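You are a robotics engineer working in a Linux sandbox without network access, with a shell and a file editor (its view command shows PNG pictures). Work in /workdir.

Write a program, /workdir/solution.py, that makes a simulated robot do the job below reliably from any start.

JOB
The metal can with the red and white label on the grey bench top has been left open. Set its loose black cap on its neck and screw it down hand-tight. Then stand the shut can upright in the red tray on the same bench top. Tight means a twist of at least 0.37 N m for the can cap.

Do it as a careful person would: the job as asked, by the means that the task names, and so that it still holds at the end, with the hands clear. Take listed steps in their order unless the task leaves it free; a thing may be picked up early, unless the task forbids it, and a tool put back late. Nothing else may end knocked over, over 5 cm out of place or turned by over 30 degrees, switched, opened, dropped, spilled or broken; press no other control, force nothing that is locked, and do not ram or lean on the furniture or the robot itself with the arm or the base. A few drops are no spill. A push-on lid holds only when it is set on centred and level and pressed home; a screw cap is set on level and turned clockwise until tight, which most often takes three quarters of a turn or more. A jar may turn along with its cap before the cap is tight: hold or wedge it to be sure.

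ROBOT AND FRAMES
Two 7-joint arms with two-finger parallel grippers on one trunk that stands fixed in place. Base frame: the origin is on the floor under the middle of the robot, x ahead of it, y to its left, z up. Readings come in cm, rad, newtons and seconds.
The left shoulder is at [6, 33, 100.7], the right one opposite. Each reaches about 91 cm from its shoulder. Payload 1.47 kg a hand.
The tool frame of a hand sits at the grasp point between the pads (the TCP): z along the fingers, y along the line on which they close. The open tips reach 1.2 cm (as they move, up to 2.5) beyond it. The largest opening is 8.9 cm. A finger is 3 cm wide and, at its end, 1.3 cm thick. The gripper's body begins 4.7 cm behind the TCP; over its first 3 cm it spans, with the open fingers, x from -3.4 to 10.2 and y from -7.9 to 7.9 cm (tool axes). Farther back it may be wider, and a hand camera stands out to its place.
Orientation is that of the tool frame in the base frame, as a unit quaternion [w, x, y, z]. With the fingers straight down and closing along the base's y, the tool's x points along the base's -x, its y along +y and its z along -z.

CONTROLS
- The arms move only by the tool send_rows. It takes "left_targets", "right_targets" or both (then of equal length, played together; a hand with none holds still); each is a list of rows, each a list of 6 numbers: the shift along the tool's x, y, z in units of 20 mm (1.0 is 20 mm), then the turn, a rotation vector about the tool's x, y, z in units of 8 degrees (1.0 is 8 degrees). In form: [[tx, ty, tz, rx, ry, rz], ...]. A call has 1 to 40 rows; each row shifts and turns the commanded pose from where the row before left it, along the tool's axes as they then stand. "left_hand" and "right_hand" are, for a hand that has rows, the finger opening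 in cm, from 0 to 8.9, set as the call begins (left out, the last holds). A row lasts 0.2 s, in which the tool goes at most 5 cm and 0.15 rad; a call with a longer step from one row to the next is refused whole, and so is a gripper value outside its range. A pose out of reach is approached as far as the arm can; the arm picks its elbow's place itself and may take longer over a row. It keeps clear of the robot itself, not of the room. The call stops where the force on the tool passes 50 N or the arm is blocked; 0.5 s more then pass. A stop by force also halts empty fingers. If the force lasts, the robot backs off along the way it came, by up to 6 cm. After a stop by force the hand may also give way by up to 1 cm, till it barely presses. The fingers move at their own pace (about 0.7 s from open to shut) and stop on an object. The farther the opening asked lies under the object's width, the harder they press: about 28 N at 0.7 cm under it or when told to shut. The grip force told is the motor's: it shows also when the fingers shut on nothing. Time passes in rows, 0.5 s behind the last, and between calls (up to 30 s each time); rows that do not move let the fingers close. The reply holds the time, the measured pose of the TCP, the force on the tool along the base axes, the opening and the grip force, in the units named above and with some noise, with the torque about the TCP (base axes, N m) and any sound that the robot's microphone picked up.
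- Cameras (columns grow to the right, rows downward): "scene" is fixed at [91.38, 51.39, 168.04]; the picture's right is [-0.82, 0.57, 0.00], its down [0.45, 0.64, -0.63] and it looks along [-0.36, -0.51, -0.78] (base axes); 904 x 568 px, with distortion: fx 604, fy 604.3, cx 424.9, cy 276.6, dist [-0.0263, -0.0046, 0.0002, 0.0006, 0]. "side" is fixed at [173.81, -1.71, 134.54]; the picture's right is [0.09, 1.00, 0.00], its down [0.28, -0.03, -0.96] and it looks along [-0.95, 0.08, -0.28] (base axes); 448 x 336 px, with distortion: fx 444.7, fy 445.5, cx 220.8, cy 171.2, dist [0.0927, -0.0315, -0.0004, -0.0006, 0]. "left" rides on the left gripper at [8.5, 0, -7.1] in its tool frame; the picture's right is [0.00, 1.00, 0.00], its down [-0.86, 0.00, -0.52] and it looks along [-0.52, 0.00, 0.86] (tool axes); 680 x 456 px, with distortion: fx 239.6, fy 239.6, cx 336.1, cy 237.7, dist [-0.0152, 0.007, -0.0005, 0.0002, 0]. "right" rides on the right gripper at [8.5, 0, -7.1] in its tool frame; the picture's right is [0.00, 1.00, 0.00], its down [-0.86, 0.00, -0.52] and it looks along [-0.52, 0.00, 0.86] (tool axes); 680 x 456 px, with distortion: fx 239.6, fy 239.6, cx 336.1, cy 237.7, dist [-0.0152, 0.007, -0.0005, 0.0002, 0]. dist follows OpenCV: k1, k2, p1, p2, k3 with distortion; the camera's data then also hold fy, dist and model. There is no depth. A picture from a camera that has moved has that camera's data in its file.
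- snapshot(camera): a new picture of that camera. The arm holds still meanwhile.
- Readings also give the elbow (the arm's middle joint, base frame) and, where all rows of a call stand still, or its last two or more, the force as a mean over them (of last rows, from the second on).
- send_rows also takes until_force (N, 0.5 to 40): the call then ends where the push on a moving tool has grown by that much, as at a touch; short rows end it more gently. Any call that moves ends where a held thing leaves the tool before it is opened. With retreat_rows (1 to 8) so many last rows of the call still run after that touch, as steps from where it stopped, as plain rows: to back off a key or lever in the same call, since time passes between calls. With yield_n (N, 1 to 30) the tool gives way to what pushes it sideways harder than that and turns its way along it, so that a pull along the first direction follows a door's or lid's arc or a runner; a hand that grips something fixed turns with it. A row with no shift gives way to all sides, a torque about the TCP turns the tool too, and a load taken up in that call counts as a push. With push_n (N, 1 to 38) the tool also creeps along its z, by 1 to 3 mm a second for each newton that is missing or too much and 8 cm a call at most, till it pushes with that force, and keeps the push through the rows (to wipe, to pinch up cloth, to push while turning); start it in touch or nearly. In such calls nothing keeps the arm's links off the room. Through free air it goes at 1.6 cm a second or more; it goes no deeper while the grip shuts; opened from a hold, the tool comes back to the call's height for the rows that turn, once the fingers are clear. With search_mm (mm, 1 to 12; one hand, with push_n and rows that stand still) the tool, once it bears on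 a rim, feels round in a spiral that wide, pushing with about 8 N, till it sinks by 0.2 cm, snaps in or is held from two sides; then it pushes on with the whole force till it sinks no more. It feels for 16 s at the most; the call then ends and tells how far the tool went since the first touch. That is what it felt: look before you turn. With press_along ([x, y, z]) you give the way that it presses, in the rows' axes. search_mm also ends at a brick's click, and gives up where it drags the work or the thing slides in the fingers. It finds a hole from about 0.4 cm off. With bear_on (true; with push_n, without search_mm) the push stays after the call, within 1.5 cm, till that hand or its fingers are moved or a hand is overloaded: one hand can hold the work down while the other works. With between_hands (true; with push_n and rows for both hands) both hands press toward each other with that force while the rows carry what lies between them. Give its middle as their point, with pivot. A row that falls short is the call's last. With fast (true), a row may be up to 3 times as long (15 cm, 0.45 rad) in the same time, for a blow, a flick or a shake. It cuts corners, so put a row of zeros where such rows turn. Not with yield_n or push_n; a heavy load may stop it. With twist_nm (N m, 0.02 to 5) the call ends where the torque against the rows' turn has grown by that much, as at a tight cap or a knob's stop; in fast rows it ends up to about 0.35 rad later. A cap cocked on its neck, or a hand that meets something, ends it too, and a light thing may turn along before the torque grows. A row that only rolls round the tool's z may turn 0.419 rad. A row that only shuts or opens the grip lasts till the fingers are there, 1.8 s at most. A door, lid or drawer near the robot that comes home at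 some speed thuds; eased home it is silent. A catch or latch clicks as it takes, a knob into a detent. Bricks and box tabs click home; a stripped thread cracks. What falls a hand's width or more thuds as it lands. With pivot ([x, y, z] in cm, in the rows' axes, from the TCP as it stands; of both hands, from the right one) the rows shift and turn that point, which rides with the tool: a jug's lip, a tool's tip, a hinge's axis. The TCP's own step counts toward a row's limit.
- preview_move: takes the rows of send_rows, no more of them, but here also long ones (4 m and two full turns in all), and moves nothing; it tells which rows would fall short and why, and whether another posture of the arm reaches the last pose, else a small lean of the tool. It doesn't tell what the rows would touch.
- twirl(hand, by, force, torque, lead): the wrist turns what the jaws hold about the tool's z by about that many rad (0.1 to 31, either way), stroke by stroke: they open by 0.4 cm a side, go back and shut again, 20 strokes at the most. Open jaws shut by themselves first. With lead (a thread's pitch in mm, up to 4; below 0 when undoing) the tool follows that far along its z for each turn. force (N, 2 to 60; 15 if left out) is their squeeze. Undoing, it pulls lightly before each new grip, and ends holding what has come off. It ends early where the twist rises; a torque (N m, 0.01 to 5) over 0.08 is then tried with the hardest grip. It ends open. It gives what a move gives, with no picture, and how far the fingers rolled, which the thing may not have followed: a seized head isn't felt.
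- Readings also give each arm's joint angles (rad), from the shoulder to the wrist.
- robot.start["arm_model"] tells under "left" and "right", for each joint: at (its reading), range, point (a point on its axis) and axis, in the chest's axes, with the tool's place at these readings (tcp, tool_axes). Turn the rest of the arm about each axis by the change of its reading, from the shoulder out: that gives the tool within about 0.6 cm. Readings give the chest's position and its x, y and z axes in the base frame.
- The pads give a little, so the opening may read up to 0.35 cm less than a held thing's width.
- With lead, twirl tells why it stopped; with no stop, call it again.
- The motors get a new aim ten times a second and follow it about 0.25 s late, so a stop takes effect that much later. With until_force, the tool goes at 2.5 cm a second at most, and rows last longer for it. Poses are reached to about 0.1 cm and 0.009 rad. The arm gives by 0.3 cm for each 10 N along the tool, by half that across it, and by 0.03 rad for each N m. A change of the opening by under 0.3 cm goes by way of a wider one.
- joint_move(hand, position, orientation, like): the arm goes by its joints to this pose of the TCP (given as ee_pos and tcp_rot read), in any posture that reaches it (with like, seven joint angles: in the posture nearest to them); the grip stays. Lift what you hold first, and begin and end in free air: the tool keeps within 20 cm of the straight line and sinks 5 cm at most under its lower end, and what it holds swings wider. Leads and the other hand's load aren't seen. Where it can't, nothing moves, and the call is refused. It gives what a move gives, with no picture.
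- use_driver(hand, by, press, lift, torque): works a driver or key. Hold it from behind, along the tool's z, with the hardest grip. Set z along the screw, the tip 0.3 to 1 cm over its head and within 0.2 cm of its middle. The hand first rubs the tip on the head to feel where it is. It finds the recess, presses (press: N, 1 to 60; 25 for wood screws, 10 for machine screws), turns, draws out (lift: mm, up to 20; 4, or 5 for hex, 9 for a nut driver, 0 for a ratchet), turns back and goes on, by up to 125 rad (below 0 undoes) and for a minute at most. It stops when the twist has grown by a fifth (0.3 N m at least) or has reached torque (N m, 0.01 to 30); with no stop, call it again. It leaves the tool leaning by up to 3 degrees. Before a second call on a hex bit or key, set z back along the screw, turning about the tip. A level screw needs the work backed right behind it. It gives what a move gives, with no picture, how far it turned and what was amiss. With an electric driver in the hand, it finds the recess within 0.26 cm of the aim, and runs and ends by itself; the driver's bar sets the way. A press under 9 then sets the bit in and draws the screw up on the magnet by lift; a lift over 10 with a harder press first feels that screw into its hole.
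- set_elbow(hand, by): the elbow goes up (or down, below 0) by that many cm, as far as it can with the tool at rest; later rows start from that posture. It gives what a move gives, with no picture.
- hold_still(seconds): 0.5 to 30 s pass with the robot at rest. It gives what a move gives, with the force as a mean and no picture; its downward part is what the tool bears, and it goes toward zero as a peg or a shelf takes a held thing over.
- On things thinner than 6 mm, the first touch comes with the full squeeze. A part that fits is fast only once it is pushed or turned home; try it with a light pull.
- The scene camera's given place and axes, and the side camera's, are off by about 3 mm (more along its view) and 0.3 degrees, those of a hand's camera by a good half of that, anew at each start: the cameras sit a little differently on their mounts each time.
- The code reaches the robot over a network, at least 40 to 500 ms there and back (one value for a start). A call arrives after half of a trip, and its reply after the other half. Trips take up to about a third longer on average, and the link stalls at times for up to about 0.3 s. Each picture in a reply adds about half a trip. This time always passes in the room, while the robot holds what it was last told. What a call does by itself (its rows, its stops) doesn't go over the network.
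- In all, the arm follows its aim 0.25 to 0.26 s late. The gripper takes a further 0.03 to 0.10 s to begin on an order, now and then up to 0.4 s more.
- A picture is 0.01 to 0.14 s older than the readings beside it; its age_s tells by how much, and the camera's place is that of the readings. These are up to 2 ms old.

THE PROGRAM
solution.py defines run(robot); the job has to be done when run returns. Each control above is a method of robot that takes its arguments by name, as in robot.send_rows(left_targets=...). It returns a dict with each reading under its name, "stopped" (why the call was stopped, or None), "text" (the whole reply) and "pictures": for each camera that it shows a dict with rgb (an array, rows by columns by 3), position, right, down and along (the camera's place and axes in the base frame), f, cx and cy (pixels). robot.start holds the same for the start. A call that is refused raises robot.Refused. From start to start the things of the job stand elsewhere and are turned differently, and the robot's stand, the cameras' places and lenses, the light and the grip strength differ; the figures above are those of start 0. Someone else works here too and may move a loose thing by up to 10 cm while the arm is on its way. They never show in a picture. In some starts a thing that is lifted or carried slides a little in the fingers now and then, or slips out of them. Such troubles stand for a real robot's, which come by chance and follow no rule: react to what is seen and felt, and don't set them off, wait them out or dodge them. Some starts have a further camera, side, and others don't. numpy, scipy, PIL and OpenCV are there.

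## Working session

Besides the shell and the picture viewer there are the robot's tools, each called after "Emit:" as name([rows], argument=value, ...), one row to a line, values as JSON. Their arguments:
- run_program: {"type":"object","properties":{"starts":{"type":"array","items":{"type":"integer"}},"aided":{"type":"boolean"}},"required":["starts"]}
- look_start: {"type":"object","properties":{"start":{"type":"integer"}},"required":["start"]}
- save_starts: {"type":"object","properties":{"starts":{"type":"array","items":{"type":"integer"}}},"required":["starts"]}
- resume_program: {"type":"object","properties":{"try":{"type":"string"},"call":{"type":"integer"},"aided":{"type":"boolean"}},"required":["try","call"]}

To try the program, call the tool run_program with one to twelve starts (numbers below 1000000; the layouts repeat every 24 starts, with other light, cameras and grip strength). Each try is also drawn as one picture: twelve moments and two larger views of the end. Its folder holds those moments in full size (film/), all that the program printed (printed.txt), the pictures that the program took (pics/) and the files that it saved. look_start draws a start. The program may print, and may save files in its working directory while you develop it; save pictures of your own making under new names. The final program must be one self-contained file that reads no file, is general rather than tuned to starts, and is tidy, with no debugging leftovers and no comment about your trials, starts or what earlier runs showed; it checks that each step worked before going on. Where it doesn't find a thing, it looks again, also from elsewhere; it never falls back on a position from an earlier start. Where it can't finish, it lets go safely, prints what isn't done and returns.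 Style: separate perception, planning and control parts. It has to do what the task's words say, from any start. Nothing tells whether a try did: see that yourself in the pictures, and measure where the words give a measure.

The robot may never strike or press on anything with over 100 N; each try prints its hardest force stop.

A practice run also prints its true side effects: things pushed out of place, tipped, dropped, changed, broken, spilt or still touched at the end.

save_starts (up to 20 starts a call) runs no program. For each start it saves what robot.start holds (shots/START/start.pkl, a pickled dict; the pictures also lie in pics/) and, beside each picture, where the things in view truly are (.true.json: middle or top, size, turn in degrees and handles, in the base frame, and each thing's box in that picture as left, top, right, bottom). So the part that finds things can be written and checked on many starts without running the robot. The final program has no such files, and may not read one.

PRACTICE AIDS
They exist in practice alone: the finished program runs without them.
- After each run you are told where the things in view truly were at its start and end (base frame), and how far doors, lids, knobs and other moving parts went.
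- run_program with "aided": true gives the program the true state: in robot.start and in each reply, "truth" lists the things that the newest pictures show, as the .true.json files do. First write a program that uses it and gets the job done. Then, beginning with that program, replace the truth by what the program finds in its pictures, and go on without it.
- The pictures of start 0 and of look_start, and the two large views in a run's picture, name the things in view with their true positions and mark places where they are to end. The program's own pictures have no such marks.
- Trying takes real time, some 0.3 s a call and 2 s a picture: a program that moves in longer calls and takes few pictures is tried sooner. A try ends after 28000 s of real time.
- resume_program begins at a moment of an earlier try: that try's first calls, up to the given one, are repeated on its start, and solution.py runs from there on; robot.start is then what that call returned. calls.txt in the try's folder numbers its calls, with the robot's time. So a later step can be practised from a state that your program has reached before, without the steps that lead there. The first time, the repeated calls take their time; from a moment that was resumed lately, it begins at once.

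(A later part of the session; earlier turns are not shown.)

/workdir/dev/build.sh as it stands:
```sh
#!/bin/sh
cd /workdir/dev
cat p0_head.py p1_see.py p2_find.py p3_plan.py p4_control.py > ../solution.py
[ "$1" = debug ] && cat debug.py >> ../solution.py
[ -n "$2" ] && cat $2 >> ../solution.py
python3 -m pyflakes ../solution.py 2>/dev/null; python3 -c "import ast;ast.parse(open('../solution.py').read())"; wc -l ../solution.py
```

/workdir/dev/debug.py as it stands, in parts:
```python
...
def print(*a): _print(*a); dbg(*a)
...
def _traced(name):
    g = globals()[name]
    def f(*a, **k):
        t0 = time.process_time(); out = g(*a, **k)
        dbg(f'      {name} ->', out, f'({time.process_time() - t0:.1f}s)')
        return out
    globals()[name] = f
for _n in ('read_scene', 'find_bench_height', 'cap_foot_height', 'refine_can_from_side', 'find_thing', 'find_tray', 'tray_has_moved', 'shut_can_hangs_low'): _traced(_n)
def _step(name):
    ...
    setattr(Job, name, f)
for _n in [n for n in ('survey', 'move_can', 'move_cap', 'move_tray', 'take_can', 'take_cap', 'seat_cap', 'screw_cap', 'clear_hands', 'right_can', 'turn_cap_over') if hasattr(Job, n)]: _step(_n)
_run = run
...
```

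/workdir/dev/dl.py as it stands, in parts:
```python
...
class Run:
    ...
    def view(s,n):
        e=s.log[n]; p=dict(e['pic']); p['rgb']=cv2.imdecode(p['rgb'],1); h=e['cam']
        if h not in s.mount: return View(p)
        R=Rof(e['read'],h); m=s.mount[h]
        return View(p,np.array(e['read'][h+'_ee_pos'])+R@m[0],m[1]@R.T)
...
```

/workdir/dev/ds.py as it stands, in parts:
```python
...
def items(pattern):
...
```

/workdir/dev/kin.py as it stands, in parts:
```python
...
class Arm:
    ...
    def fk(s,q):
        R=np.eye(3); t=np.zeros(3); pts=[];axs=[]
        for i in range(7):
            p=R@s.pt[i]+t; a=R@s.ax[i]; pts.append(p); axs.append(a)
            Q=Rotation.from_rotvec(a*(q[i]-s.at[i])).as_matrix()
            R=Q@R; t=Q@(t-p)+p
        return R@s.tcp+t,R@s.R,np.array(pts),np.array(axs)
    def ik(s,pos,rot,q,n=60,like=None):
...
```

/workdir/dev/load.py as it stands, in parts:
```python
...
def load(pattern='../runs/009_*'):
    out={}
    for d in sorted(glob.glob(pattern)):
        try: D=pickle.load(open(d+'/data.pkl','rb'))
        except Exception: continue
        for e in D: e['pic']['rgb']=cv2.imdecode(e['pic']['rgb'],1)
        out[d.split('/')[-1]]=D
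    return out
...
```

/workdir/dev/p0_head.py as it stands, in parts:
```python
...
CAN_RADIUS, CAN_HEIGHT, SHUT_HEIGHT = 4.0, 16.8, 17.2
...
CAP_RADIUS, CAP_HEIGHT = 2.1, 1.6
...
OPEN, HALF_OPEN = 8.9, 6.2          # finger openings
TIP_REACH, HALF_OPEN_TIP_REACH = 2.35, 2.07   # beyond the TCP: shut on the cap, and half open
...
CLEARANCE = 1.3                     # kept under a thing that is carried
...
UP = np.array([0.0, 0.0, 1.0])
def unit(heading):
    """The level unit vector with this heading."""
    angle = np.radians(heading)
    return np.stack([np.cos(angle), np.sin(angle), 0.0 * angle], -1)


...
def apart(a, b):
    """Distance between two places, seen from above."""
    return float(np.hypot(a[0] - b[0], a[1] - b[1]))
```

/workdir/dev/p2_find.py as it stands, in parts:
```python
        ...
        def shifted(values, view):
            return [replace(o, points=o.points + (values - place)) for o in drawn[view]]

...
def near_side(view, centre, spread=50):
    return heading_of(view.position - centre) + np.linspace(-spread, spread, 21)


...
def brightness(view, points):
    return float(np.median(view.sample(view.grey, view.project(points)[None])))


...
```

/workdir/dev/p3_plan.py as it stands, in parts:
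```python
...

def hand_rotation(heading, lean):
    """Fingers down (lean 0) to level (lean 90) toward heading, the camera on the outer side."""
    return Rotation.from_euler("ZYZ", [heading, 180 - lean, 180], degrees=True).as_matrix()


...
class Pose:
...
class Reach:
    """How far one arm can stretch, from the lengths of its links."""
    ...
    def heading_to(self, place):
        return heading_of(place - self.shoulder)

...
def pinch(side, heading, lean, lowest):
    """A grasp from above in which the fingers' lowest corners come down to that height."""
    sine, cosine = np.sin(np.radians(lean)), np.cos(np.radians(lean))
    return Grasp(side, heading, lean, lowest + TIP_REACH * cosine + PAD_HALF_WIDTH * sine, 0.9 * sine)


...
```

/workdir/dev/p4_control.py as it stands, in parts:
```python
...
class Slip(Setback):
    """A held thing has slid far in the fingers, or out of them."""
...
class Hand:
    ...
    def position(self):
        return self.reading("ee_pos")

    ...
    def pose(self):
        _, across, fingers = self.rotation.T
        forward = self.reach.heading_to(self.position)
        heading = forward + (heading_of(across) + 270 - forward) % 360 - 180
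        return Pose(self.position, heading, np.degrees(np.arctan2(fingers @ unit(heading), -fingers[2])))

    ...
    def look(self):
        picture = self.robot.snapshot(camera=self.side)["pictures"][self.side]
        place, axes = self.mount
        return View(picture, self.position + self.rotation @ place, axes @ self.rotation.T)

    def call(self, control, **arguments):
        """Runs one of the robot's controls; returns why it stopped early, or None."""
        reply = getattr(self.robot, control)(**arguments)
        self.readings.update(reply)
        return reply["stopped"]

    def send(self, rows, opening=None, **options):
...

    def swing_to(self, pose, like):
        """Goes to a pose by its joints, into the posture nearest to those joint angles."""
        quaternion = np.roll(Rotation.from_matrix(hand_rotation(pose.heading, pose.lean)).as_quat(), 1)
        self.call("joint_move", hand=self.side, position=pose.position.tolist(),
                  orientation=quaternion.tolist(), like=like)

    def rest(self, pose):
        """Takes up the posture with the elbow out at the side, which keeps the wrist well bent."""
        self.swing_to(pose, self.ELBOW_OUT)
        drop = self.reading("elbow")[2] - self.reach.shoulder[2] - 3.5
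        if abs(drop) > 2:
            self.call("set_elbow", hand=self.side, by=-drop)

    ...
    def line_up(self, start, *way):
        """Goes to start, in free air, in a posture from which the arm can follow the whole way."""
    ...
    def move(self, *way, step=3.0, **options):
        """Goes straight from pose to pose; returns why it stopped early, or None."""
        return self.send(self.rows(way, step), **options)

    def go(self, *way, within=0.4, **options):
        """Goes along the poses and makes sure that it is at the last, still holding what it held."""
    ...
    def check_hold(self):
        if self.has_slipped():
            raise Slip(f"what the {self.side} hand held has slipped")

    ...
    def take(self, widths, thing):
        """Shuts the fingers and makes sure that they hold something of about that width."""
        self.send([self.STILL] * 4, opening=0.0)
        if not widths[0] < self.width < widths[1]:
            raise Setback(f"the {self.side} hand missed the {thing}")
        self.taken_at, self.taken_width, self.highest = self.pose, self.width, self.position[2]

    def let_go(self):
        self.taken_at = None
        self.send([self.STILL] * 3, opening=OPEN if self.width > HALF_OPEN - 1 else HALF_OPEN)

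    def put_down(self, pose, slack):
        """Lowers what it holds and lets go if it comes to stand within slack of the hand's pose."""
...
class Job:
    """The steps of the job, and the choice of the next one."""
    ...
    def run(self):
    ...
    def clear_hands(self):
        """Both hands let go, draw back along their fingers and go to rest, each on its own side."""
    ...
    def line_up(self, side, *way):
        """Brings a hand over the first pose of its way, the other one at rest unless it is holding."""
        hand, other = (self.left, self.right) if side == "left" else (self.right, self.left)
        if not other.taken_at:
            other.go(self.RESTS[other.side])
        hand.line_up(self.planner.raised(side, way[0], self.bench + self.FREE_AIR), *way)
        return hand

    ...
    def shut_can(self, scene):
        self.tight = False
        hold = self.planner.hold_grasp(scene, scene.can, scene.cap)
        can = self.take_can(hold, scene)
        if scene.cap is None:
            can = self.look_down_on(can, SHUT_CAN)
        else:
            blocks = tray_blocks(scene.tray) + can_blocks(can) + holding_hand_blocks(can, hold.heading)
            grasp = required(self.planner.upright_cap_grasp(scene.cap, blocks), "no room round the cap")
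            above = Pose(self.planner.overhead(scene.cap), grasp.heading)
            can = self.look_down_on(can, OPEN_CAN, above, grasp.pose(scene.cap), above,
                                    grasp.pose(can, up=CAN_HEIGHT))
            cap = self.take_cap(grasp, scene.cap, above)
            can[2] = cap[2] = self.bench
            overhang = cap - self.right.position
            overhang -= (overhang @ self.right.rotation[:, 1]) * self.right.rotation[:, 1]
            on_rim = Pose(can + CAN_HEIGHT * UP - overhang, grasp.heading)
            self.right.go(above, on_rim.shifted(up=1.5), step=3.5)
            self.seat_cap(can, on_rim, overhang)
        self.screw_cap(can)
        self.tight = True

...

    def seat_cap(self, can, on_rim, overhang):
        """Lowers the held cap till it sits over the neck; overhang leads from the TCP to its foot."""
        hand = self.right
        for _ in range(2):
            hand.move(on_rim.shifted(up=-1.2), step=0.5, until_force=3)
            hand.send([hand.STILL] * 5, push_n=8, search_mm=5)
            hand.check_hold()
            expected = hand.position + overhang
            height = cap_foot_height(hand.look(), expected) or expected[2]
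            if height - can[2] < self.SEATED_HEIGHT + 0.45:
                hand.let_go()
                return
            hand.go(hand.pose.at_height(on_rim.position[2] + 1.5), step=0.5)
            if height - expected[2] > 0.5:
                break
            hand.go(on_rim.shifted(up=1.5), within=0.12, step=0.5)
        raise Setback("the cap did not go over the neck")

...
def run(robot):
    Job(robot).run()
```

View /tmp/drop.png

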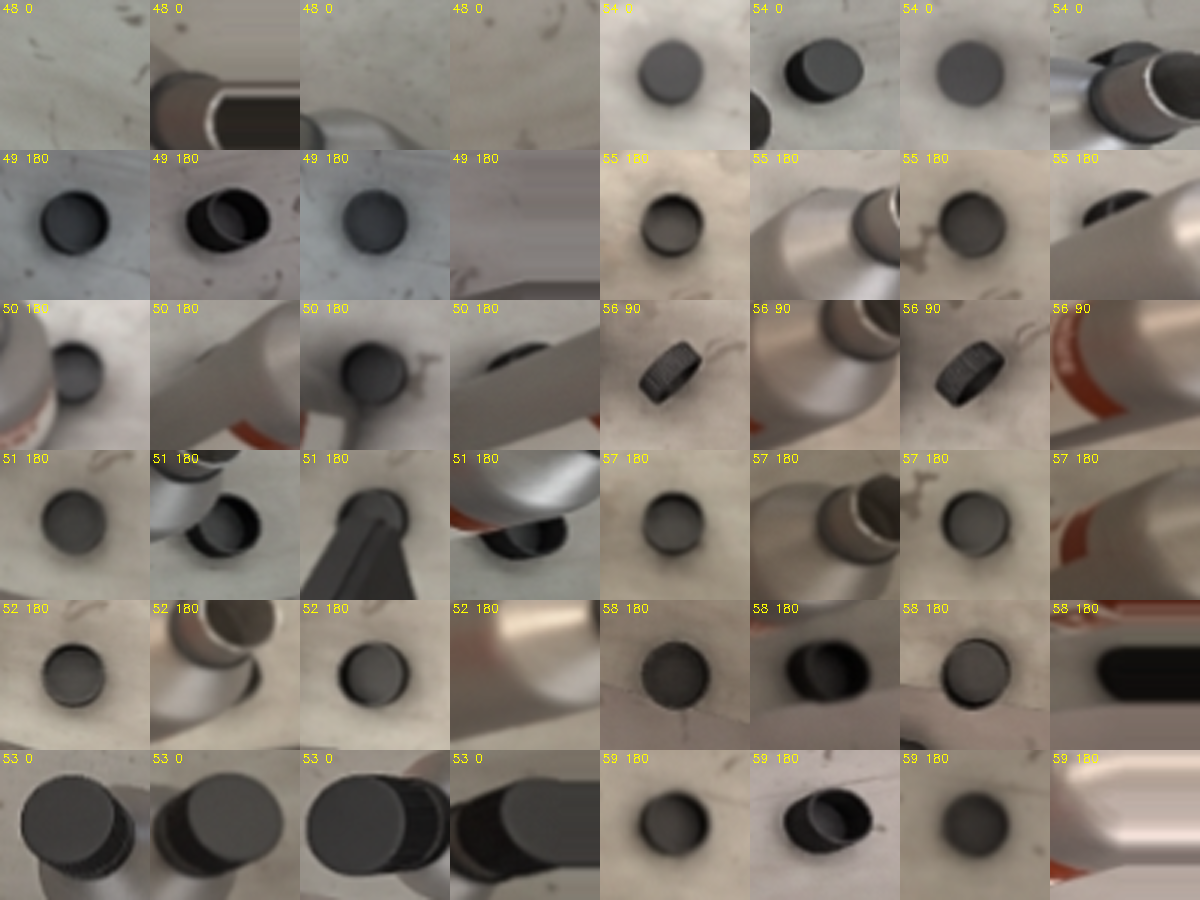

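```bash
cd /workdir/dev && grep -l "data.pkl\|start.pkl" exp*.py; tail -5 ../runs/040_start49/calls.txt; tail -3 ../runs/040_start56/calls.txt; tail -3 ../runs/040_start50/calls.txt; cat kin.py | head -60; python3 - <<'E'
import pickle,numpy as np
D=pickle.load(open('/workdir/runs/040_start49/data.pkl','rb'))
m=D['start']['arm_model']['right']
for k,v in m.items(): print(k,v)
print(D['start'].keys())
E
```

```text
exp12.py
exp17.py
exp6.py
49 112.8 s snapshot
50 115.2 s send_rows
51 117.5 s send_rows
52 118.0 s snapshot
53 118.7 s snapshot
84 166.6 s send_rows
85 166.8 s snapshot
86 167.2 s snapshot
86 155.4 s send_rows
87 155.6 s snapshot
88 155.8 s snapshot
from dl import *
class Arm:
    def __init__(s,start,side):
        m=start['arm_model'][side]; s.at=np.array(m['at']); s.rng=np.array(m['range']); s.pt=np.array(m['point'])+start['chest position']; s.ax=np.array(m['axis'])
        s.tcp=np.array(m['tcp'])+start['chest position']; s.R=np.array(m['tool_axes']).T
    def fk(s,q):
        R=np.eye(3); t=np.zeros(3); pts=[];axs=[]
        for i in range(7):
            p=R@s.pt[i]+t; a=R@s.ax[i]; pts.append(p); axs.append(a)
            Q=Rotation.from_rotvec(a*(q[i]-s.at[i])).as_matrix()
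            R=Q@R; t=Q@(t-p)+p
        return R@s.tcp+t,R@s.R,np.array(pts),np.array(axs)
    def ik(s,pos,rot,q,n=60,like=None):
        q=np.array(q,float)
        for k in range(n):
            p,R,pts,axs=s.fk(q)
            e=np.r_[(pos-p)/30,Rotation.from_matrix(rot@R.T).as_rotvec()]
            J=np.vstack([np.cross(axs,p-pts).T/30,axs.T])
            Ji=J.T@np.linalg.inv(J@J.T+1e-3*np.eye(6))
            d=Ji@e
            if like is not None and k<n-10: d+=0.5*(np.eye(7)-Ji@J)@(like-q)
            d*=min(1,.4/np.abs(d).max()); q=np.clip(q+d,*s.rng.T)
            if like is None and np.abs(e).max()<1e-3: break
        return q,np.abs(e).max()
if __name__=='__main__':
    st=pickle.load(open('/workdir/runs/022_start21/data.pkl','rb'))['start']
    for side,pose in (('right',Pose(np.array([57.9,-8.4,110.]),40,55)),('right',Pose(np.array([70.2,18.5,101.]),40,55)),('left',Pose(np.array([60.4,1.1,110.]),-8,55))):
        A=Arm(st,side); re=Reach(st,side)
        out=np.radians(re.heading_to(pose.position))*(1 if side=='right' else -1)
        print(side,pose,re.spare(pose.position,hand_rotation(pose.heading,pose.lean)[:,2]))
        for like in ([out,.5,0,1.5,0,.5,0],[out-.9,.5,.9,1.5,0,.5,0],[out+.9,.5,-.9,1.5,0,.5,0],[out-1,1.3,1.4,1.8,1,.8,-1],[out-1,1.3,1.4,1.8,-1,.8,1],[out-1,1.3,1.4,1.8,0,.8,0],[out-1,1.3,1.4,1.8,2,.8,-2],[out-1,1.3,1.4,1.8,-2,.8,2]):
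            like=np.array(like); q,e=A.ik(pose.position,hand_rotation(pose.heading,pose.lean),like,like=like)
            print(like.round(1),'->',q.round(1),round(e,3),A.fk(q)[2][3].round(),A.fk(q)[2][5].round())
at [1.07408, -0.46949, -0.39811, 2.01167, -0.17628, 1.56731, -2.42548]
range [[-3.05433, 3.05433], [-2.02458, 2.05949], [-3.05433, 3.05433], [-0.05236, 3.15905], [-3.05433, 3.05433], [-1.65806, 3.10669], [-3.05433, 3.05433]]
point [[6.0, -33.0, 0.0], [6.0, -33.0, 0.0], [-0.32, -44.65, 26.13], [3.53, -41.83, 28.32], [30.28, -20.36, 35.83], [30.28, -20.36, 35.83], [36.02, -15.37, 26.13]]
axis [[0.0, 0.0, 1.0], [-0.8792, 0.4765, 0.0], [-0.2156, -0.3977, 0.8918], [-0.6457, 0.7432, 0.1754], [0.7545, 0.6563, -0.0034], [-0.6563, 0.7545, -0.0001], [0.0001, 0.0, -1.0]]
slides [False, False, False, False, False, False, False]
tcp [36.02, -15.37, 11.15]
tool_axes [[-1.0, 0.0002, -0.0001], [0.0002, 1.0, 0.0], [0.0001, 0.0, -1.0]]
dict_keys(['stopped', 'text', 't', 'left_ee_pos', 'left_tcp_rot', 'left_wrist_force', 'left_torque', 'left_width', 'left_grip_force', 'left_joint angles', 'left_elbow', 'right_ee_pos', 'right_tcp_rot', 'right_wrist_force', 'right_torque', 'right_width', 'right_grip_force', 'right_joint angles', 'right_elbow', 'chest position', 'chest axes', 'pictures', 'arm_model'])
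```

```bash
cd /workdir/dev && cat exp17.py; cat > t_ho.py <<'E'
from kin import *
st=pickle.load(open('/workdir/runs/040_start49/data.pkl','rb'))['start']
rng=np.random.default_rng(0)
def rot(h,l,r): return hand_rotation(h,l)@Rotation.from_euler('z',r,degrees=True).as_matrix()
for side,h in (('right',90),('left',-90)):
  A=Arm(st,side); re=Reach(st,side)
  for roll in (0,45,-45,90,-90):
    pos=np.array([48.,0,115.])
    out=np.radians(re.heading_to(pos))*(1 if side=='right' else -1)
    print(side,roll)
    for like in ([-1.7, 1.5, 2.4, 2.0, -1.2, 1.5, 0.0],[out,.5,0,1.5,0,.5,0]):
        like=np.array(like); q,e=A.ik(pos,rot(h,90,roll),like,like=like)
        print('  ',like.round(1),'->',q.round(1),round(e,3),A.fk(q)[2][3].round(),A.fk(q)[2][5].round())
E
python3 t_ho.py
```

```text
def experiment(spy):
    # at the moment after the lift in which the can had slid: does the picture tell, and does put_back work?
    base = pickle.load(open('/workdir/runs/032_start322/data.pkl', 'rb'))['start'] if False else None
    rd = dict(spy.start)
    R = Rotation.from_quat(np.roll(rd['right_tcp_rot'], -1)).as_matrix(); p = np.array(rd['right_ee_pos'])
    view = View(spy.snapshot(camera='right')['pictures']['right'])
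    f = R[:, 2] * [1, 1, 0]; f /= np.linalg.norm(f)
    expected = p + 0.6 * f - 10.2 * UP
    print('hand', p, 'width', rd['right_width'], 'low', shut_can_hangs_low(view, expected))
    for sink in np.arange(0, 8, 1.5):
        foot, s = fit_body([view], lambda foot, _: shut_can_outlines(foot, view)[:1], expected - sink * UP, [.5] * 3, (20, 10, 5, 3))
        print(sink, expected - foot, s)
    down = (-0.5 * UP) @ R / 2
    r = spy.send_rows(right_targets=[[*down, 0, 0, 0]] * 24, until_force=3)
    print(r['right_ee_pos'], r['stopped'])
    spy.send_rows(right_targets=[[0] * 6] * 3, right_hand=8.9)
right 0
   [-1.7  1.5  2.4  2.  -1.2  1.5  0. ] -> [-0.8  2.1  2.   2.2 -1.2  0.7 -0.4] 0.001 [ 28. -49.  89.] [ 45. -25. 108.]
   [0.7 0.5 0.  1.5 0.  0.5 0. ] -> [ 0.5 -0.1 -0.3  2.2  1.7  1.4 -2.1] 0.0 [  9. -33. 130.] [ 42. -25. 119.]
right 45
   [-1.7  1.5  2.4  2.  -1.2  1.5  0. ] -> [-0.8  2.   2.   2.2 -1.2  0.7  0.3] 0.0 [ 28. -50.  90.] [ 45. -25. 108.]
   [0.7 0.5 0.  1.5 0.  0.5 0. ] -> [ 0.5 -0.1 -0.3  2.2  1.7  1.4 -1.3] 0.0 [  9. -33. 130.] [ 42. -25. 119.]
right -45
   [-1.7  1.5  2.4  2.  -1.2  1.5  0. ] -> [-0.8  2.1  2.   2.2 -1.2  0.7 -1.2] 0.004 [ 28. -49.  89.] [ 45. -25. 108.]
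   [0.7 0.5 0.  1.5 0.  0.5 0. ] -> [-1.   1.7  1.9  2.3 -0.7  0.4 -1.5] 0.0 [ 27. -54.  99.] [ 43. -25. 109.]
right 90
   [-1.7  1.5  2.4  2.  -1.2  1.5  0. ] -> [-0.9  1.8  1.9  2.2 -0.9  0.5  1. ] 0.0 [ 27. -53.  96.] [ 44. -25. 109.]
   [0.7 0.5 0.  1.5 0.  0.5 0. ] -> [ 0.5 -0.1 -0.3  2.2  1.7  1.4 -0.6] 0.0 [  9. -33. 130.] [ 42. -25. 119.]
right -90
   [-1.7  1.5  2.4  2.  -1.2  1.5  0. ] -> [-0.8  2.1  2.   2.2 -1.2  0.7 -2. ] 0.005 [ 28. -49.  89.] [ 45. -25. 108.]
   [0.7 0.5 0.  1.5 0.  0.5 0. ] -> [ 0.3  0.4 -0.1  1.8 -1.4 -1.5 -0.7] 0.0 [ 22. -29. 125.] [ 54. -25. 110.]
left 0
   [-1.7  1.5  2.4  2.  -1.2  1.5  0. ] -> [-0.8  2.1  2.   2.2 -1.2  0.7 -0.4] 0.001 [28. 49. 89.] [ 45.  25. 108.]
   [0.7 0.5 0.  1.5 0.  0.5 0. ] -> [ 0.5 -0.1 -0.3  2.2  1.7  1.4 -2.1] 0.0 [  9.  33. 130.] [ 42.  25. 119.]
left 45
   [-1.7  1.5  2.4  2.  -1.2  1.5  0. ] -> [-0.8  2.1  2.   2.2 -1.2  0.7 -1.2] 0.004 [28. 49. 89.] [ 45.  25. 108.]
   [0.7 0.5 0.  1.5 0.  0.5 0. ] -> [-1.   1.7  1.9  2.3 -0.7  0.4 -1.5] 0.0 [27. 54. 99.] [ 43.  25. 109.]
left -45
   [-1.7  1.5  2.4  2.  -1.2  1.5  0. ] -> [-0.8  2.   2.   2.2 -1.2  0.7  0.3] 0.0 [28. 50. 90.] [ 45.  25. 108.]
   [0.7 0.5 0.  1.5 0.  0.5 0. ] -> [ 0.5 -0.1 -0.3  2.2  1.7  1.4 -1.3] 0.0 [  9.  33. 130.] [ 42.  25. 119.]
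left 90
   [-1.7  1.5  2.4  2.  -1.2  1.5  0. ] -> [-0.8  2.1  2.   2.2 -1.2  0.7 -2. ] 0.005 [28. 49. 89.] [ 45.  25. 108.]
   [0.7 0.5 0.  1.5 0.  0.5 0. ] -> [ 0.3  0.4 -0.1  1.8 -1.4 -1.5 -0.7] 0.0 [ 22.  29. 125.] [ 54.  25. 110.]
left -90
   [-1.7  1.5  2.4  2.  -1.2  1.5  0. ] -> [-0.9  1.8  1.9  2.2 -0.9  0.5  1. ] 0.0 [27. 53. 96.] [ 44.  25. 109.]
   [0.7 0.5 0.  1.5 0.  0.5 0. ] -> [ 0.5 -0.1 -0.3  2.2  1.7  1.4 -0.6] 0.0 [  9.  33. 130.] [ 42.  25. 119.]
```

```bash
cd /workdir/dev && for f in p2_find p3_plan p4_control; do cp $f.py $f.v6; done; grep -n "^def \|^class " p2_find.py | head -50; cat > t_up.py <<'E'
from dl import *
import os,re
def ratio(view, foot):
    top, near = foot + CAP_HEIGHT*UP, near_side(view, foot, 40)
    return brightness(view, top - 1.4*unit(near)) / brightness(view, top + 0.7*unit(near))
out=[]
for d in sorted(glob.glob('/workdir/runs/'+(sys.argv[1] if len(sys.argv)>1 else '0[2-4]*'))):
    if not os.path.exists(d+'/data.pkl') or not os.path.exists(d+'/log.txt'): continue
    try: r=Run(os.path.basename(d))
    except Exception as e: continue
    L=open(d+'/log.txt').read().split('\n')
    for i,l in enumerate(L):
        if l.startswith('== take_cap'):
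            blk=L[i+1:i+16]; sn=[k for k,x in enumerate(blk) if ' snap ' in x]
            if len(sn)<2: continue
            n=int(re.search(r'#(\d+)',blk[sn[1]]).group(1))
            m=[x for x in blk[sn[1]:sn[1]+6] if 'find_thing -> [' in x]
            if not m or n not in r.log: continue
            foot=np.array([float(x) for x in re.search(r'\[(.*?)\]',m[0]).group(1).split()])
            v=r.view(n); ang=np.degrees(np.arctan2(apart(v.position,foot),v.position[2]-foot[2]-1.6))
            out.append((ratio(v,foot),os.path.basename(d),n,round(ang)))
out.sort()
print(len(out)); 
for o in out[:14]+out[-4:]: print(o)
u=[o for o in out if o[3]>28]; print(len(u),u[:3])
E
export OMP_NUM_THREADS=1 OPENBLAS_NUM_THREADS=1; time python3 t_up.py
```

```text
1:def ring(centre, radius, height):
5:def silhouette(view, corners, count=60, **looks):
19:def fit_body(views, outlines_at, guess, spread, reaches=(3, 2, 2)):
32:def camera_mount(picture, hand_position, hand_rotation):
51:class Map:
75:def dark_discs(view, radius, height, near, count=6):
89:def turned_body(foot, profile):
93:def covered(view, corners, points):
99:def near_side(view, centre, spread=50):
103:def can_body_outline(foot, view, top):
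110:def cap_outlines(foot, view):
114:def open_can_outlines(foot, view):
121:def open_can_side_outlines(foot, view):
128:def shut_can_outlines(foot, view):
133:def brightness(view, points):
137:def wall_brightness(view, foot, radius, height):
141:def neck_brightness(view, foot):
148:def has_dark_mouth(view, foot):
153:def looks_black(view, foot):
158:def looks_open(view, foot):
162:def looks_shut(view, foot):
168:class Looks:
182:def sighting(view, looks, guess, height_spread):
194:def find_thing(views, looks, floor, near=None, height_spread=0.01):
215:def refine_can_from_side(view, guess, shut):
222:def cap_foot_height(view, expected):
234:def shut_can_hangs_low(view, expected):
246:class Tray:
267:def red_patches(views, bench):
291:def find_tray(views, bench, height_spread=0.05):
302:def tray_has_moved(view, tray):
325:def find_front_edge(views, bench):
340:def find_bench_height(views):
351:class Scene:
360:def read_scene(views, bench, edge):
139
(0.8555293342287359, '035_start334', 14, 18)
(0.891019638471837, '029_start142', 14, 18)
(0.9048433331948403, '026_start22', 14, 18)
(0.911725999476635, '025_start46', 14, 18)
(0.9280610425195633, '027_start118', 15, 18)
(0.9505572297476204, '022_start18', 47, 34)
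(0.9518725134475042, '022_start11', 52, 34)
(0.9570054598228634, '036_start346', 97, 34)
(0.960981513702443, '028_start118', 15, 18)
(0.9695168196816332, '026_start22', 200, 33)
(0.970927539549921, '030_start211', 56, 34)
(0.9724622430547852, '027_start107', 59, 33)
(0.9746608370276976, '029_start130', 14, 10)
(0.9795562987754071, '022_start14', 49, 34)
(1.3984290648282705, '040_start53', 162, 33)
(1.4554726133201863, '035_start342', 55, 34)
(1.4978310841283649, '036_start346', 14, 33)
(1.5027729242063976, '030_start209', 49, 33)
127 [(0.9505572297476204, '022_start18', 47, 34), (0.9518725134475042, '022_start11', 52, 34), (0.9570054598228634, '036_start346', 97, 34)]
real	0m40.904s
user	0m36.411s
sys	0m2.589s
```

```bash
cd /workdir/dev && python3 - <<'E'
import re
def sub(f,a,b):
    s=open(f).read(); assert s.count(a)==1,(f,a,s.count(a)); open(f,'w').write(s.replace(a,b))
sub('p2_find.py','''def looks_open(view, foot):''','''def looks_upturned(view, foot):
    """Tells if a slanted view shows the cap's dark inner wall where its flat top should be."""
    top, near = foot + CAP_HEIGHT * UP, unit(near_side(view, foot, 40))
    return brightness(view, top - 1.2 * near) < 0.75 * brightness(view, top + 0.7 * near)


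def looks_open(view, foot):''')
sub('p3_plan.py','''def hand_rotation(heading, lean):
    """Fingers down (lean 0) to level (lean 90) toward heading, the camera on the outer side."""
    return Rotation.from_euler("ZYZ", [heading, 180 - lean, 180], degrees=True).as_matrix()''',
'''def hand_rotation(heading, lean, roll=0.0):
    """Fingers down (lean 0) to level (lean 90) toward heading; unrolled, the camera is on the outer side."""
    return Rotation.from_euler("ZYZ", [heading, 180 - lean, 180 + roll], degrees=True).as_matrix()''')
sub('p4_control.py','''    def swing_to(self, pose, like):
        """Goes to a pose by its joints, into the posture nearest to those joint angles."""
        quaternion = np.roll(Rotation.from_matrix(hand_rotation(pose.heading, pose.lean)).as_quat(), 1)
        self.call("joint_move", hand=self.side, position=pose.position.tolist(),
                  orientation=quaternion.tolist(), like=like)''',
'''    def swing_to(self, pose, like, roll=0.0):
        """Goes to a pose by its joints, into the posture nearest to those joint angles."""
        rotation = Rotation.from_matrix(hand_rotation(pose.heading, pose.lean, roll))
        self.call("joint_move", hand=self.side, position=pose.position.tolist(),
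                  orientation=np.roll(rotation.as_quat(), 1).tolist(), like=like)''')
sub('p4_control.py','''            can[2] = cap[2] = self.bench
''','''            can[2] = cap[2] = self.bench
            upturned = looks_upturned(self.right.look(), cap)
''')
sub('p4_control.py','''            self.seat_cap(can, on_rim, overhang)
''','''            if upturned:
                self.turn_cap_over(can, on_rim, above, hold.heading)
                return
            self.seat_cap(can, on_rim, overhang)
''')
sub('p4_control.py','''    def seat_cap(self, can, on_rim, overhang):''','''    def turn_cap_over(self, can, on_rim, above, left_heading):
        """The right hand lays the upturned cap on the can's mouth, and gets it back from the left hand
        by its closed side; coming from the pose above, it then puts the cap down where it lay."""
        on_bench, mouth = self.right.taken_at, can + CAN_HEIGHT * UP
        self.right.put_down(on_rim, slack=0.6)
        self.right.go(self.right.pose.shifted(up=3.0))
        self.clear_hands()
        grasp = pinch("left", left_heading, 60, 0.15)
        hand = self.line_up("left", grasp.pose(mouth, back=8), grasp.pose(mouth))
        hand.go(grasp.pose(mouth, back=8), opening=HALF_OPEN, within=0.15)
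        hand.go(grasp.pose(mouth), within=0.2, step=1.0, until_force=3)
        hand.take(self.CAP_WIDTHS, "cap")
        hand.go(grasp.pose(mouth, up=10))
        self.pass_cap(grasp, Pose(can + (self.FREE_AIR + 2) * UP + 4 * unit(0), 55.0, 90.0))
        self.right.taken_at = on_bench
        self.line_up("right", above, on_bench).go(above, on_bench.shifted(up=CLEARANCE))
        self.right.put_down(on_bench, slack=0.6)

    def pass_cap(self, grasp, meeting):
        """The left hand, which has the upturned cap in that grasp, hands it to the right one in that pose."""
        left, right = self.left, self.right
        heading = meeting.heading + 180 + grasp.lean
        closed_side = -grasp.position(np.zeros(3)) @ grasp.rotation   # in the left hand's tool frame
        offer = meeting.shifted(back=CAP_HEIGHT - TIP_REACH).position
        offer -= hand_rotation(heading, 90, roll=-90) @ closed_side
        right.line_up(meeting.shifted(back=10), meeting)
        try:
            left.swing_to(Pose(offer, heading, 90), left.ELBOW_OUT, roll=-90)
            left.check_hold()
            right.go(meeting, within=0.2, step=1.0, opening=HALF_OPEN, until_force=3)
            right.take(self.CAP_WIDTHS, "cap")
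            left.let_go()
        finally:
            right.move(meeting.shifted(back=10), step=1.5)
            left.rest(self.RESTS["left"])

    def seat_cap(self, can, on_rim, overhang):''')
sub('debug.py',"'shut_can_hangs_low'): _traced(_n)","'shut_can_hangs_low', 'looks_upturned'): _traced(_n)")
sub('debug.py',"'right_can', 'turn_cap_over')","'right_can', 'turn_cap_over', 'pass_cap', 'topple_cap')")
E
cat > exp20.py <<'E'
def experiment(spy):
    import glob
    now = dict(spy.start)
    for d in sorted(glob.glob('/workdir/runs/040_start*')):
        D = pickle.load(open(d + '/data.pkl', 'rb'))
        last = D['log'][-1]['read']
        if np.allclose(last['right_joint angles'], now['right_joint angles'], atol=0.004) and np.allclose(last['left_joint angles'], now['left_joint angles'], atol=0.004):
            print('from', d); break
    spy.start = D['start']
    job = Job(spy); job.right.readings.update({k: v for k, v in now.items() if k != 'pictures'})
    job.run()
E
./build.sh debug exp20.py; tail -1 ../runs/040_start*/calls.txt 2>/dev/null || for d in ../runs/040_start*; do echo $d $(tail -1 $d/calls.txt); done
```

```text
1480 ../solution.py
../runs/040_start48 152 321.6 s set_elbow
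../runs/040_start49 53 118.7 s snapshot
../runs/040_start50 88 155.8 s snapshot
../runs/040_start51 83 164.9 s snapshot
../runs/040_start52 136 266.4 s snapshot
../runs/040_start53 197 335.2 s snapshot
../runs/040_start54 194 333.8 s snapshot
../runs/040_start55 82 154.8 s snapshot
../runs/040_start56 86 167.2 s snapshot
../runs/040_start57 86 153.3 s snapshot
../runs/040_start58 112 196.9 s snapshot
../runs/040_start59 93 198.1 s snapshot
```

Emit:
resume_program(try="040_start49", call=53, aided=true)

```text
start 49: the program ran to its end; ended at 295 s after 64 calls; force stops 0; side effects: stock/cap on the floor; picture: runs/041_start49/film.png
truly, at the start (base frame, cm): empty cement can middle [58.4, -11.5, 88.4], turned -2.0 degrees; red parts tray middle [65.3, 37.9, 84.2], turned -22.0 degrees; can cap middle [67.0, -25.0, 80.8], turned -90.0 degrees
truly, at the end (base frame, cm): empty cement can middle [58.4, -11.5, 88.4], turned -2.0 degrees; red parts tray middle [65.3, 37.9, 84.2], turned -22.0 degrees
truly, parts that move: left out button slides from 0 (shut) to 4 (open) mm: -0 at the start, -0 to -0 on the way, -0 at the end; enabling button slides from 0 (shut) to 4 (open) mm: -0 at the start, -0 to -0 on the way, -0 at the end; mode switch turns from 0 (shut) to 60 (open) degrees: 0 at the start, 0 to 0 on the way, 0 at the end
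Setback: could not find the can, its cap or the tray
Setback: could not find the can, its cap or the tray
Setback: could not find the can, its cap or the tray
Not done: the cap is not screwed tight and the can is not in the tray.
```

```bash
cd /workdir/runs && cut -c1-170 041_start49/log.txt | head -30; grep -n "TRUE.*cap\|DROP" 040_start49/log.txt | tail
```

```text
        TRUE ment can [58.4, -11.5, 88.4] 0 -2.0
        TRUE rts tray [65.3, 37.9, 84.2] 0 -22.0
== clear_hands
  #1 [117] r joint 0  p=[ 50.02 -47.99 117.98] F=[ 0.  0. -0.] Tz=0.01 w=8.89 q=[-2.2  1.   2.2  2.1 -0.6  1.  -0.3] ez=118  
  #2 [118] r set_e 0 {'by': np.float64(-13.980000000000004)} p=[ 50.01 -47.98 118.03] F=[0. 0. 0.] Tz=-0.01 w=8.89 q=[-1.7  1.6  2.4  2.  -1.1  1.5  0. ] ez=105  
  #3 [121] l joint 0  p=[ 49.97  48.05 118.02] F=[ 0. -1.  1.] Tz=-0.03 w=8.88 q=[-2.2  1.   2.2  2.1 -0.5  1.  -0.3] ez=119  
  #4 [122] l set_e 0 {'by': np.float64(-14.36)} p=[ 50.01  48.   118.  ] F=[-0.  0. -0.] Tz=-0.01 w=8.88 q=[-1.7  1.6  2.4  2.  -1.2  1.6  0. ] ez=104  
== survey
  #5 [125] r send_ 10  p=[ 54.02 -20.   115.79] F=[ 1. -0.  1.] Tz=0.02 w=8.89 q=[-1.3  1.1  2.3  2.1 -1.3  1.3  0.8] ez=117  
  #6 [128] l send_ 9  p=[ 54.11  23.93 115.87] F=[0. 0. 0.] Tz=0.04 w=8.88 q=[-1.4  1.2  2.3  2.1 -1.4  1.4  0.8] ez=116  
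  #7 snap right
  #8 snap left
      find_tray -> Tray(centre=array([65.24, 38.17, 79.47]), heading=np.float64(157.9451073347347)) (0.5s)
      find_thing -> [ 58.39 -11.52  79.47] (1.0s)
      find_bench_height -> 79.73821556384473 (1.6s)
      find_tray -> Tray(centre=array([65.16, 38.08, 79.68]), heading=np.float64(158.12995056413243)) (0.4s)
      find_thing -> [ 58.37 -11.4   79.74] (1.0s)
      find_thing -> None (0.7s)
      read_scene -> None (2.1s)
  #9 [136] r send_ 6  p=[ 66.12 -32.11 115.9 ] F=[-0. -1. -0.] Tz=0.0 w=8.89 q=[-1.2  1.   2.   1.7 -1.3  1.4  0.5] ez=117  
  #10 [138] l send_ 7  p=[ 51.78  44.13 116.01] F=[-0. -1. -0.] Tz=0.03 w=8.88 q=[-1.7  1.4  2.4  2.2 -1.3  1.5  0.5] ez=108  
  #11 snap right
  #12 snap left
      find_tray -> Tray(centre=array([65.15, 38.09, 79.67]), heading=np.float64(158.08248302820724)) (0.7s)
      find_thing -> [ 58.45 -11.5   79.74] (1.7s)
      find_thing -> None (1.4s)
      read_scene -> None (3.7s)
  #13 [147] r send_ 12  p=[ 51.94  -1.92 115.93] F=[-0.  1. -0.] Tz=0.0 w=8.89 q=[-0.9  0.9  2.1  2.  -1.3  1.2  0.9] ez=122  
  #14 [149] l send_ 7  p=[ 68.14  36.09 116.08] F=[ 0.  0. -0.] Tz=0.04 w=8.88 q=[-1.1  1.1  2.   1.6 -1.4  1.5  0.6] ez=116  
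  #15 snap right
3:        TRUE can cap [67.0, -25.0, 80.8] 0 -90.0
53:        TRUE can cap [68.3, -34.6, 80.8] 180 107.0
76:DROP row 6 of 11 at [ 67.12 -24.81 102.47] -> [68.3, -34.6, 80.8] tilt 180 can [58.4, -11.5, 88.4]
```

View /workdir/runs/041_start49/film.png

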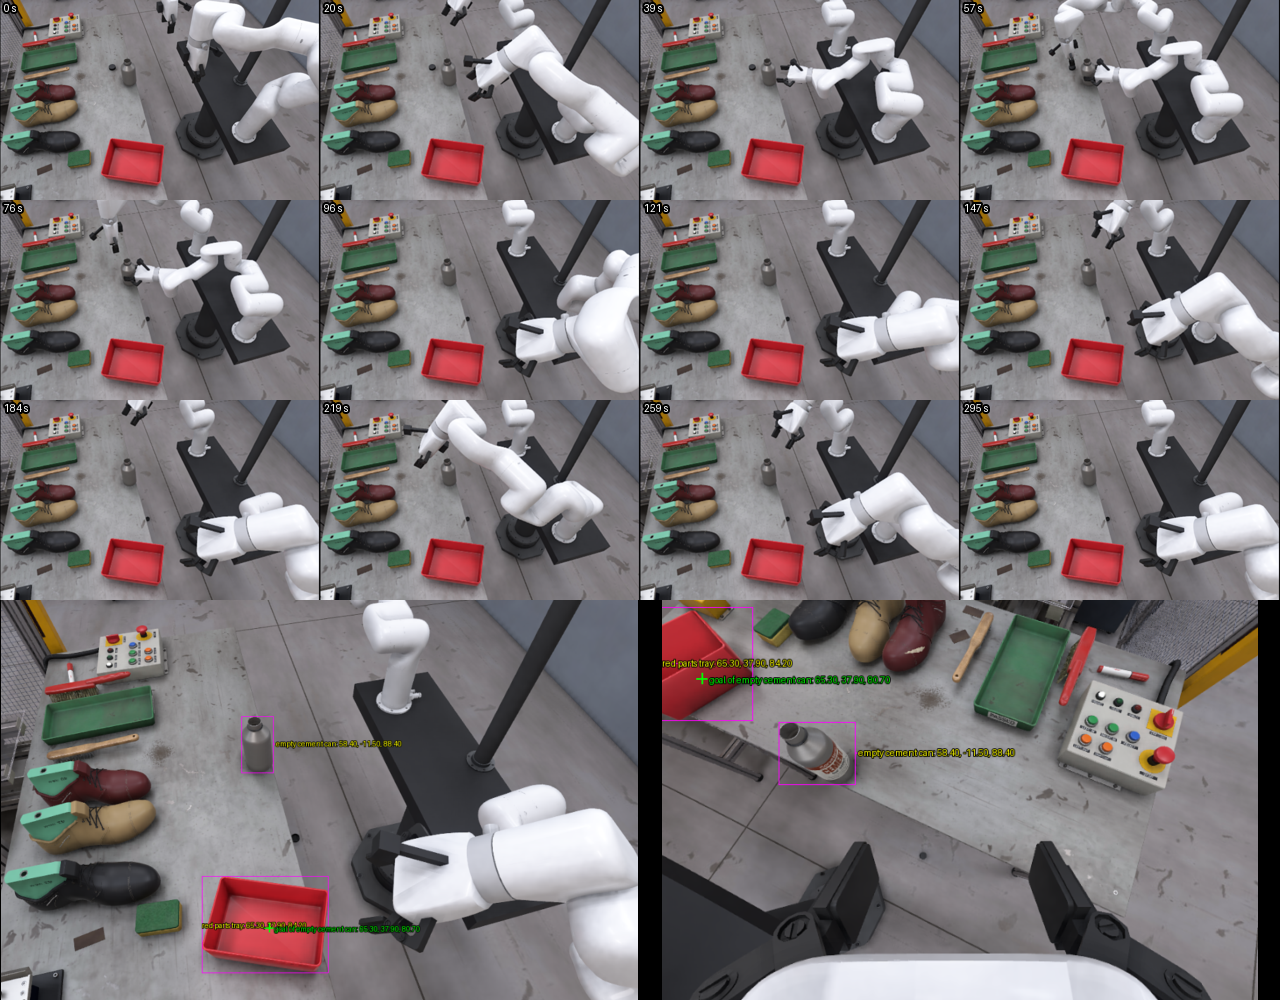

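```bash
cd /workdir/dev && cat > exp21.py <<'E'
class Stop(BaseException): pass
def experiment(spy):
    job=Job(spy); rng=np.random.default_rng(int(abs(spy.start['left_ee_pos'][0]*100)))
    go=job.right.go; n=[0]
    def fake_go(*way,**kw):
        h=job.right
        if kw.get('step')==3.5 and h.taken_at and spy.known['can cap']['tilt']<20 and n[0]<3 and not getattr(job,'had',0):
            rows=h.rows(way,3.5); k=int(rng.integers(5,8))
            h.send(rows[:k]); p=h.position
            h.send(rows[k:k+2]+[h.STILL]*8,opening=HALF_OPEN); spy.hold_still(seconds=3)
            h.taken_at=None; n[0]+=1
            print('DROP row',k,'of',len(rows),'at',p)
            raise Slip('fake')
        if spy.known.get('can cap',{}).get('tilt',0)>20 and not getattr(job,'had',0):
            job.had=1; print('CAP',spy.known['can cap']['centre'],spy.known['can cap']['tilt'])
        go(*way,**kw)
    job.right.go=fake_go
    job.run()
E
./build.sh debug exp21.py
```

```text
1487 ../solution.py
```

Emit:
run_program(starts=[50,51,55,58], aided=true)

```text
start 50: the program ran to its end; ended at 608 s after 326 calls; force stops 0; side effects: stock/cap was dropped, not set down; picture: runs/042_start50/film.png
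truly, at the start (base frame, cm): empty cement can middle [75.6, -1.4, 88.4], turned -69.0 degrees; red parts tray middle [71.0, 28.3, 84.2], turned -109.0 degrees
truly, at the end (base frame, cm): empty cement can middle [70.6, 28.5, 88.8], turned -70.0 degrees; red parts tray middle [71.0, 28.3, 84.2], turned -109.0 degrees; can cap middle [70.6, 28.5, 96.8], turned 18.0 degrees
truly, parts that move: left out button slides from 0 (shut) to 4 (open) mm: -0 at the start, -0 to -0 on the way, -0 at the end; enabling button slides from 0 (shut) to 4 (open) mm: -0 at the start, -0 to -0 on the way, -0 at the end; mode switch turns from 0 (shut) to 60 (open) degrees: 0 at the start, 0 to 0 on the way, 0 at the end
DROP row 6 of 11 at [ 71.07 -25.08 102.58]
Setback: fake
DROP row 6 of 10 at [ 71.13 -24.44 102.41]
Setback: fake
DROP row 7 of 11 at [ 70.22 -19.14 101.64]
Setback: fake
The cap is tightened to 0.62 N m.
Done: the can is shut tight and stands in the tray.

start 51: the program ran to its end; ended at 515 s after 250 calls; force stops 0; side effects: none; picture: runs/042_start51/film.png
truly, at the start (base frame, cm): empty cement can middle [77.1, 9.1, 88.4], turned -177.0 degrees; red parts tray middle [67.7, 29.2, 84.2], turned -89.0 degrees; can cap middle [67.0, -15.0, 80.8], turned -90.0 degrees
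truly, at the end (base frame, cm): empty cement can middle [63.6, -0.9, 88.4], turned -178.0 degrees; red parts tray middle [67.7, 29.2, 84.2], turned -89.0 degrees
truly, parts that move: left out button slides from 0 (shut) to 4 (open) mm: -0 at the start, -0 to -0 on the way, -0 at the end; left in button slides from 0 (shut) to 4 (open) mm: -0 at the start, -0 to -0 on the way, -0 at the end; right out button slides from 0 (shut) to 4 (open) mm: -0 at the start, -0 to -0 on the way, -0 at the end; right in button slides from 0 (shut) to 4 (open) mm: -0 at the start, -0 to -0 on the way, -0 at the end; reset button slides from 0 (shut) to 4 (open) mm: -0 at the start, -0 to -0 on the way, -0 at the end
DROP row 6 of 11 at [ 67.15 -15.   102.06]
Setback: fake
CAP [79.8, -21.8, 80.8] 180
Setback: the right arm cannot follow the planned way
Setback: the can is no longer where it was
Setback: the can is no longer where it was
Setback: the can is no longer where it was
Not done: the cap is not screwed tight and the can is not in the tray.

start 55: the program ran to its end; ended at 617 s after 314 calls; force stops 0; side effects: none; picture: runs/042_start55/film.png
truly, at the start (base frame, cm): empty cement can middle [73.7, -5.6, 88.4], turned -4.0 degrees; red parts tray middle [71.4, 38.2, 84.2], turned -15.0 degrees
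truly, at the end (base frame, cm): empty cement can middle [67.7, -11.2, 88.4], turned -5.0 degrees; red parts tray middle [71.4, 38.2, 84.2], turned -15.0 degrees
truly, parts that move: left out button slides from 0 (shut) to 4 (open) mm: -0 at the start, -0 to -0 on the way, -0 at the end; enabling button slides from 0 (shut) to 4 (open) mm: -0 at the start, -0 to -0 on the way, -0 at the end
DROP row 7 of 11 at [ 70.22 -22.39 102.11]
Setback: fake
DROP row 5 of 10 at [ 69.82 -22.91  98.89]
Setback: fake
CAP [67.5, -23.8, 80.8] 180
Setback: what the right hand held has slipped
Setback: the right arm cannot follow the planned way
Setback: could not find the can, its cap or the tray
Setback: the can is no longer where it was
Setback: the can is no longer where it was
Setback: the can is no longer where it was
Not done: the cap is not screwed tight and the can is not in the tray.

start 58: the program ran to its end; ended at 385 s after 225 calls; force stops 0; side effects: stock/cap was dropped, not set down; picture: runs/042_start58/film.png
truly, at the start (base frame, cm): empty cement can middle [73.4, -10.2, 88.4], turned -84.0 degrees; red parts tray middle [70.0, 6.5, 84.2], turned 8.0 degrees
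truly, at the end (base frame, cm): empty cement can middle [60.2, -12.2, 88.4], turned -83.0 degrees; red parts tray middle [70.0, 6.5, 84.2], turned 8.0 degrees
truly, parts that move: left out button slides from 0 (shut) to 4 (open) mm: -0 at the start, -0 to -0 on the way, -0 at the end; left in button slides from 0 (shut) to 4 (open) mm: -0 at the start, -0 to -0 on the way, -0 at the end; right out button slides from 0 (shut) to 4 (open) mm: -0 at the start, -0 to -0 on the way, -0 at the end; right in button slides from 0 (shut) to 4 (open) mm: -0 at the start, -0 to -0 on the way, -0 at the end
DROP row 6 of 11 at [ 65.52 -31.2  102.14]
Setback: fake
DROP row 6 of 11 at [ 65.8  -29.32 102.18]
Setback: fake
CAP [65.6, -24.2, 80.8] 180
Setback: the left arm cannot follow the planned way
Setback: the left arm cannot follow the planned way
Setback: the left arm cannot follow the planned way
Not done: the cap is not screwed tight and the can is not in the tray.
```

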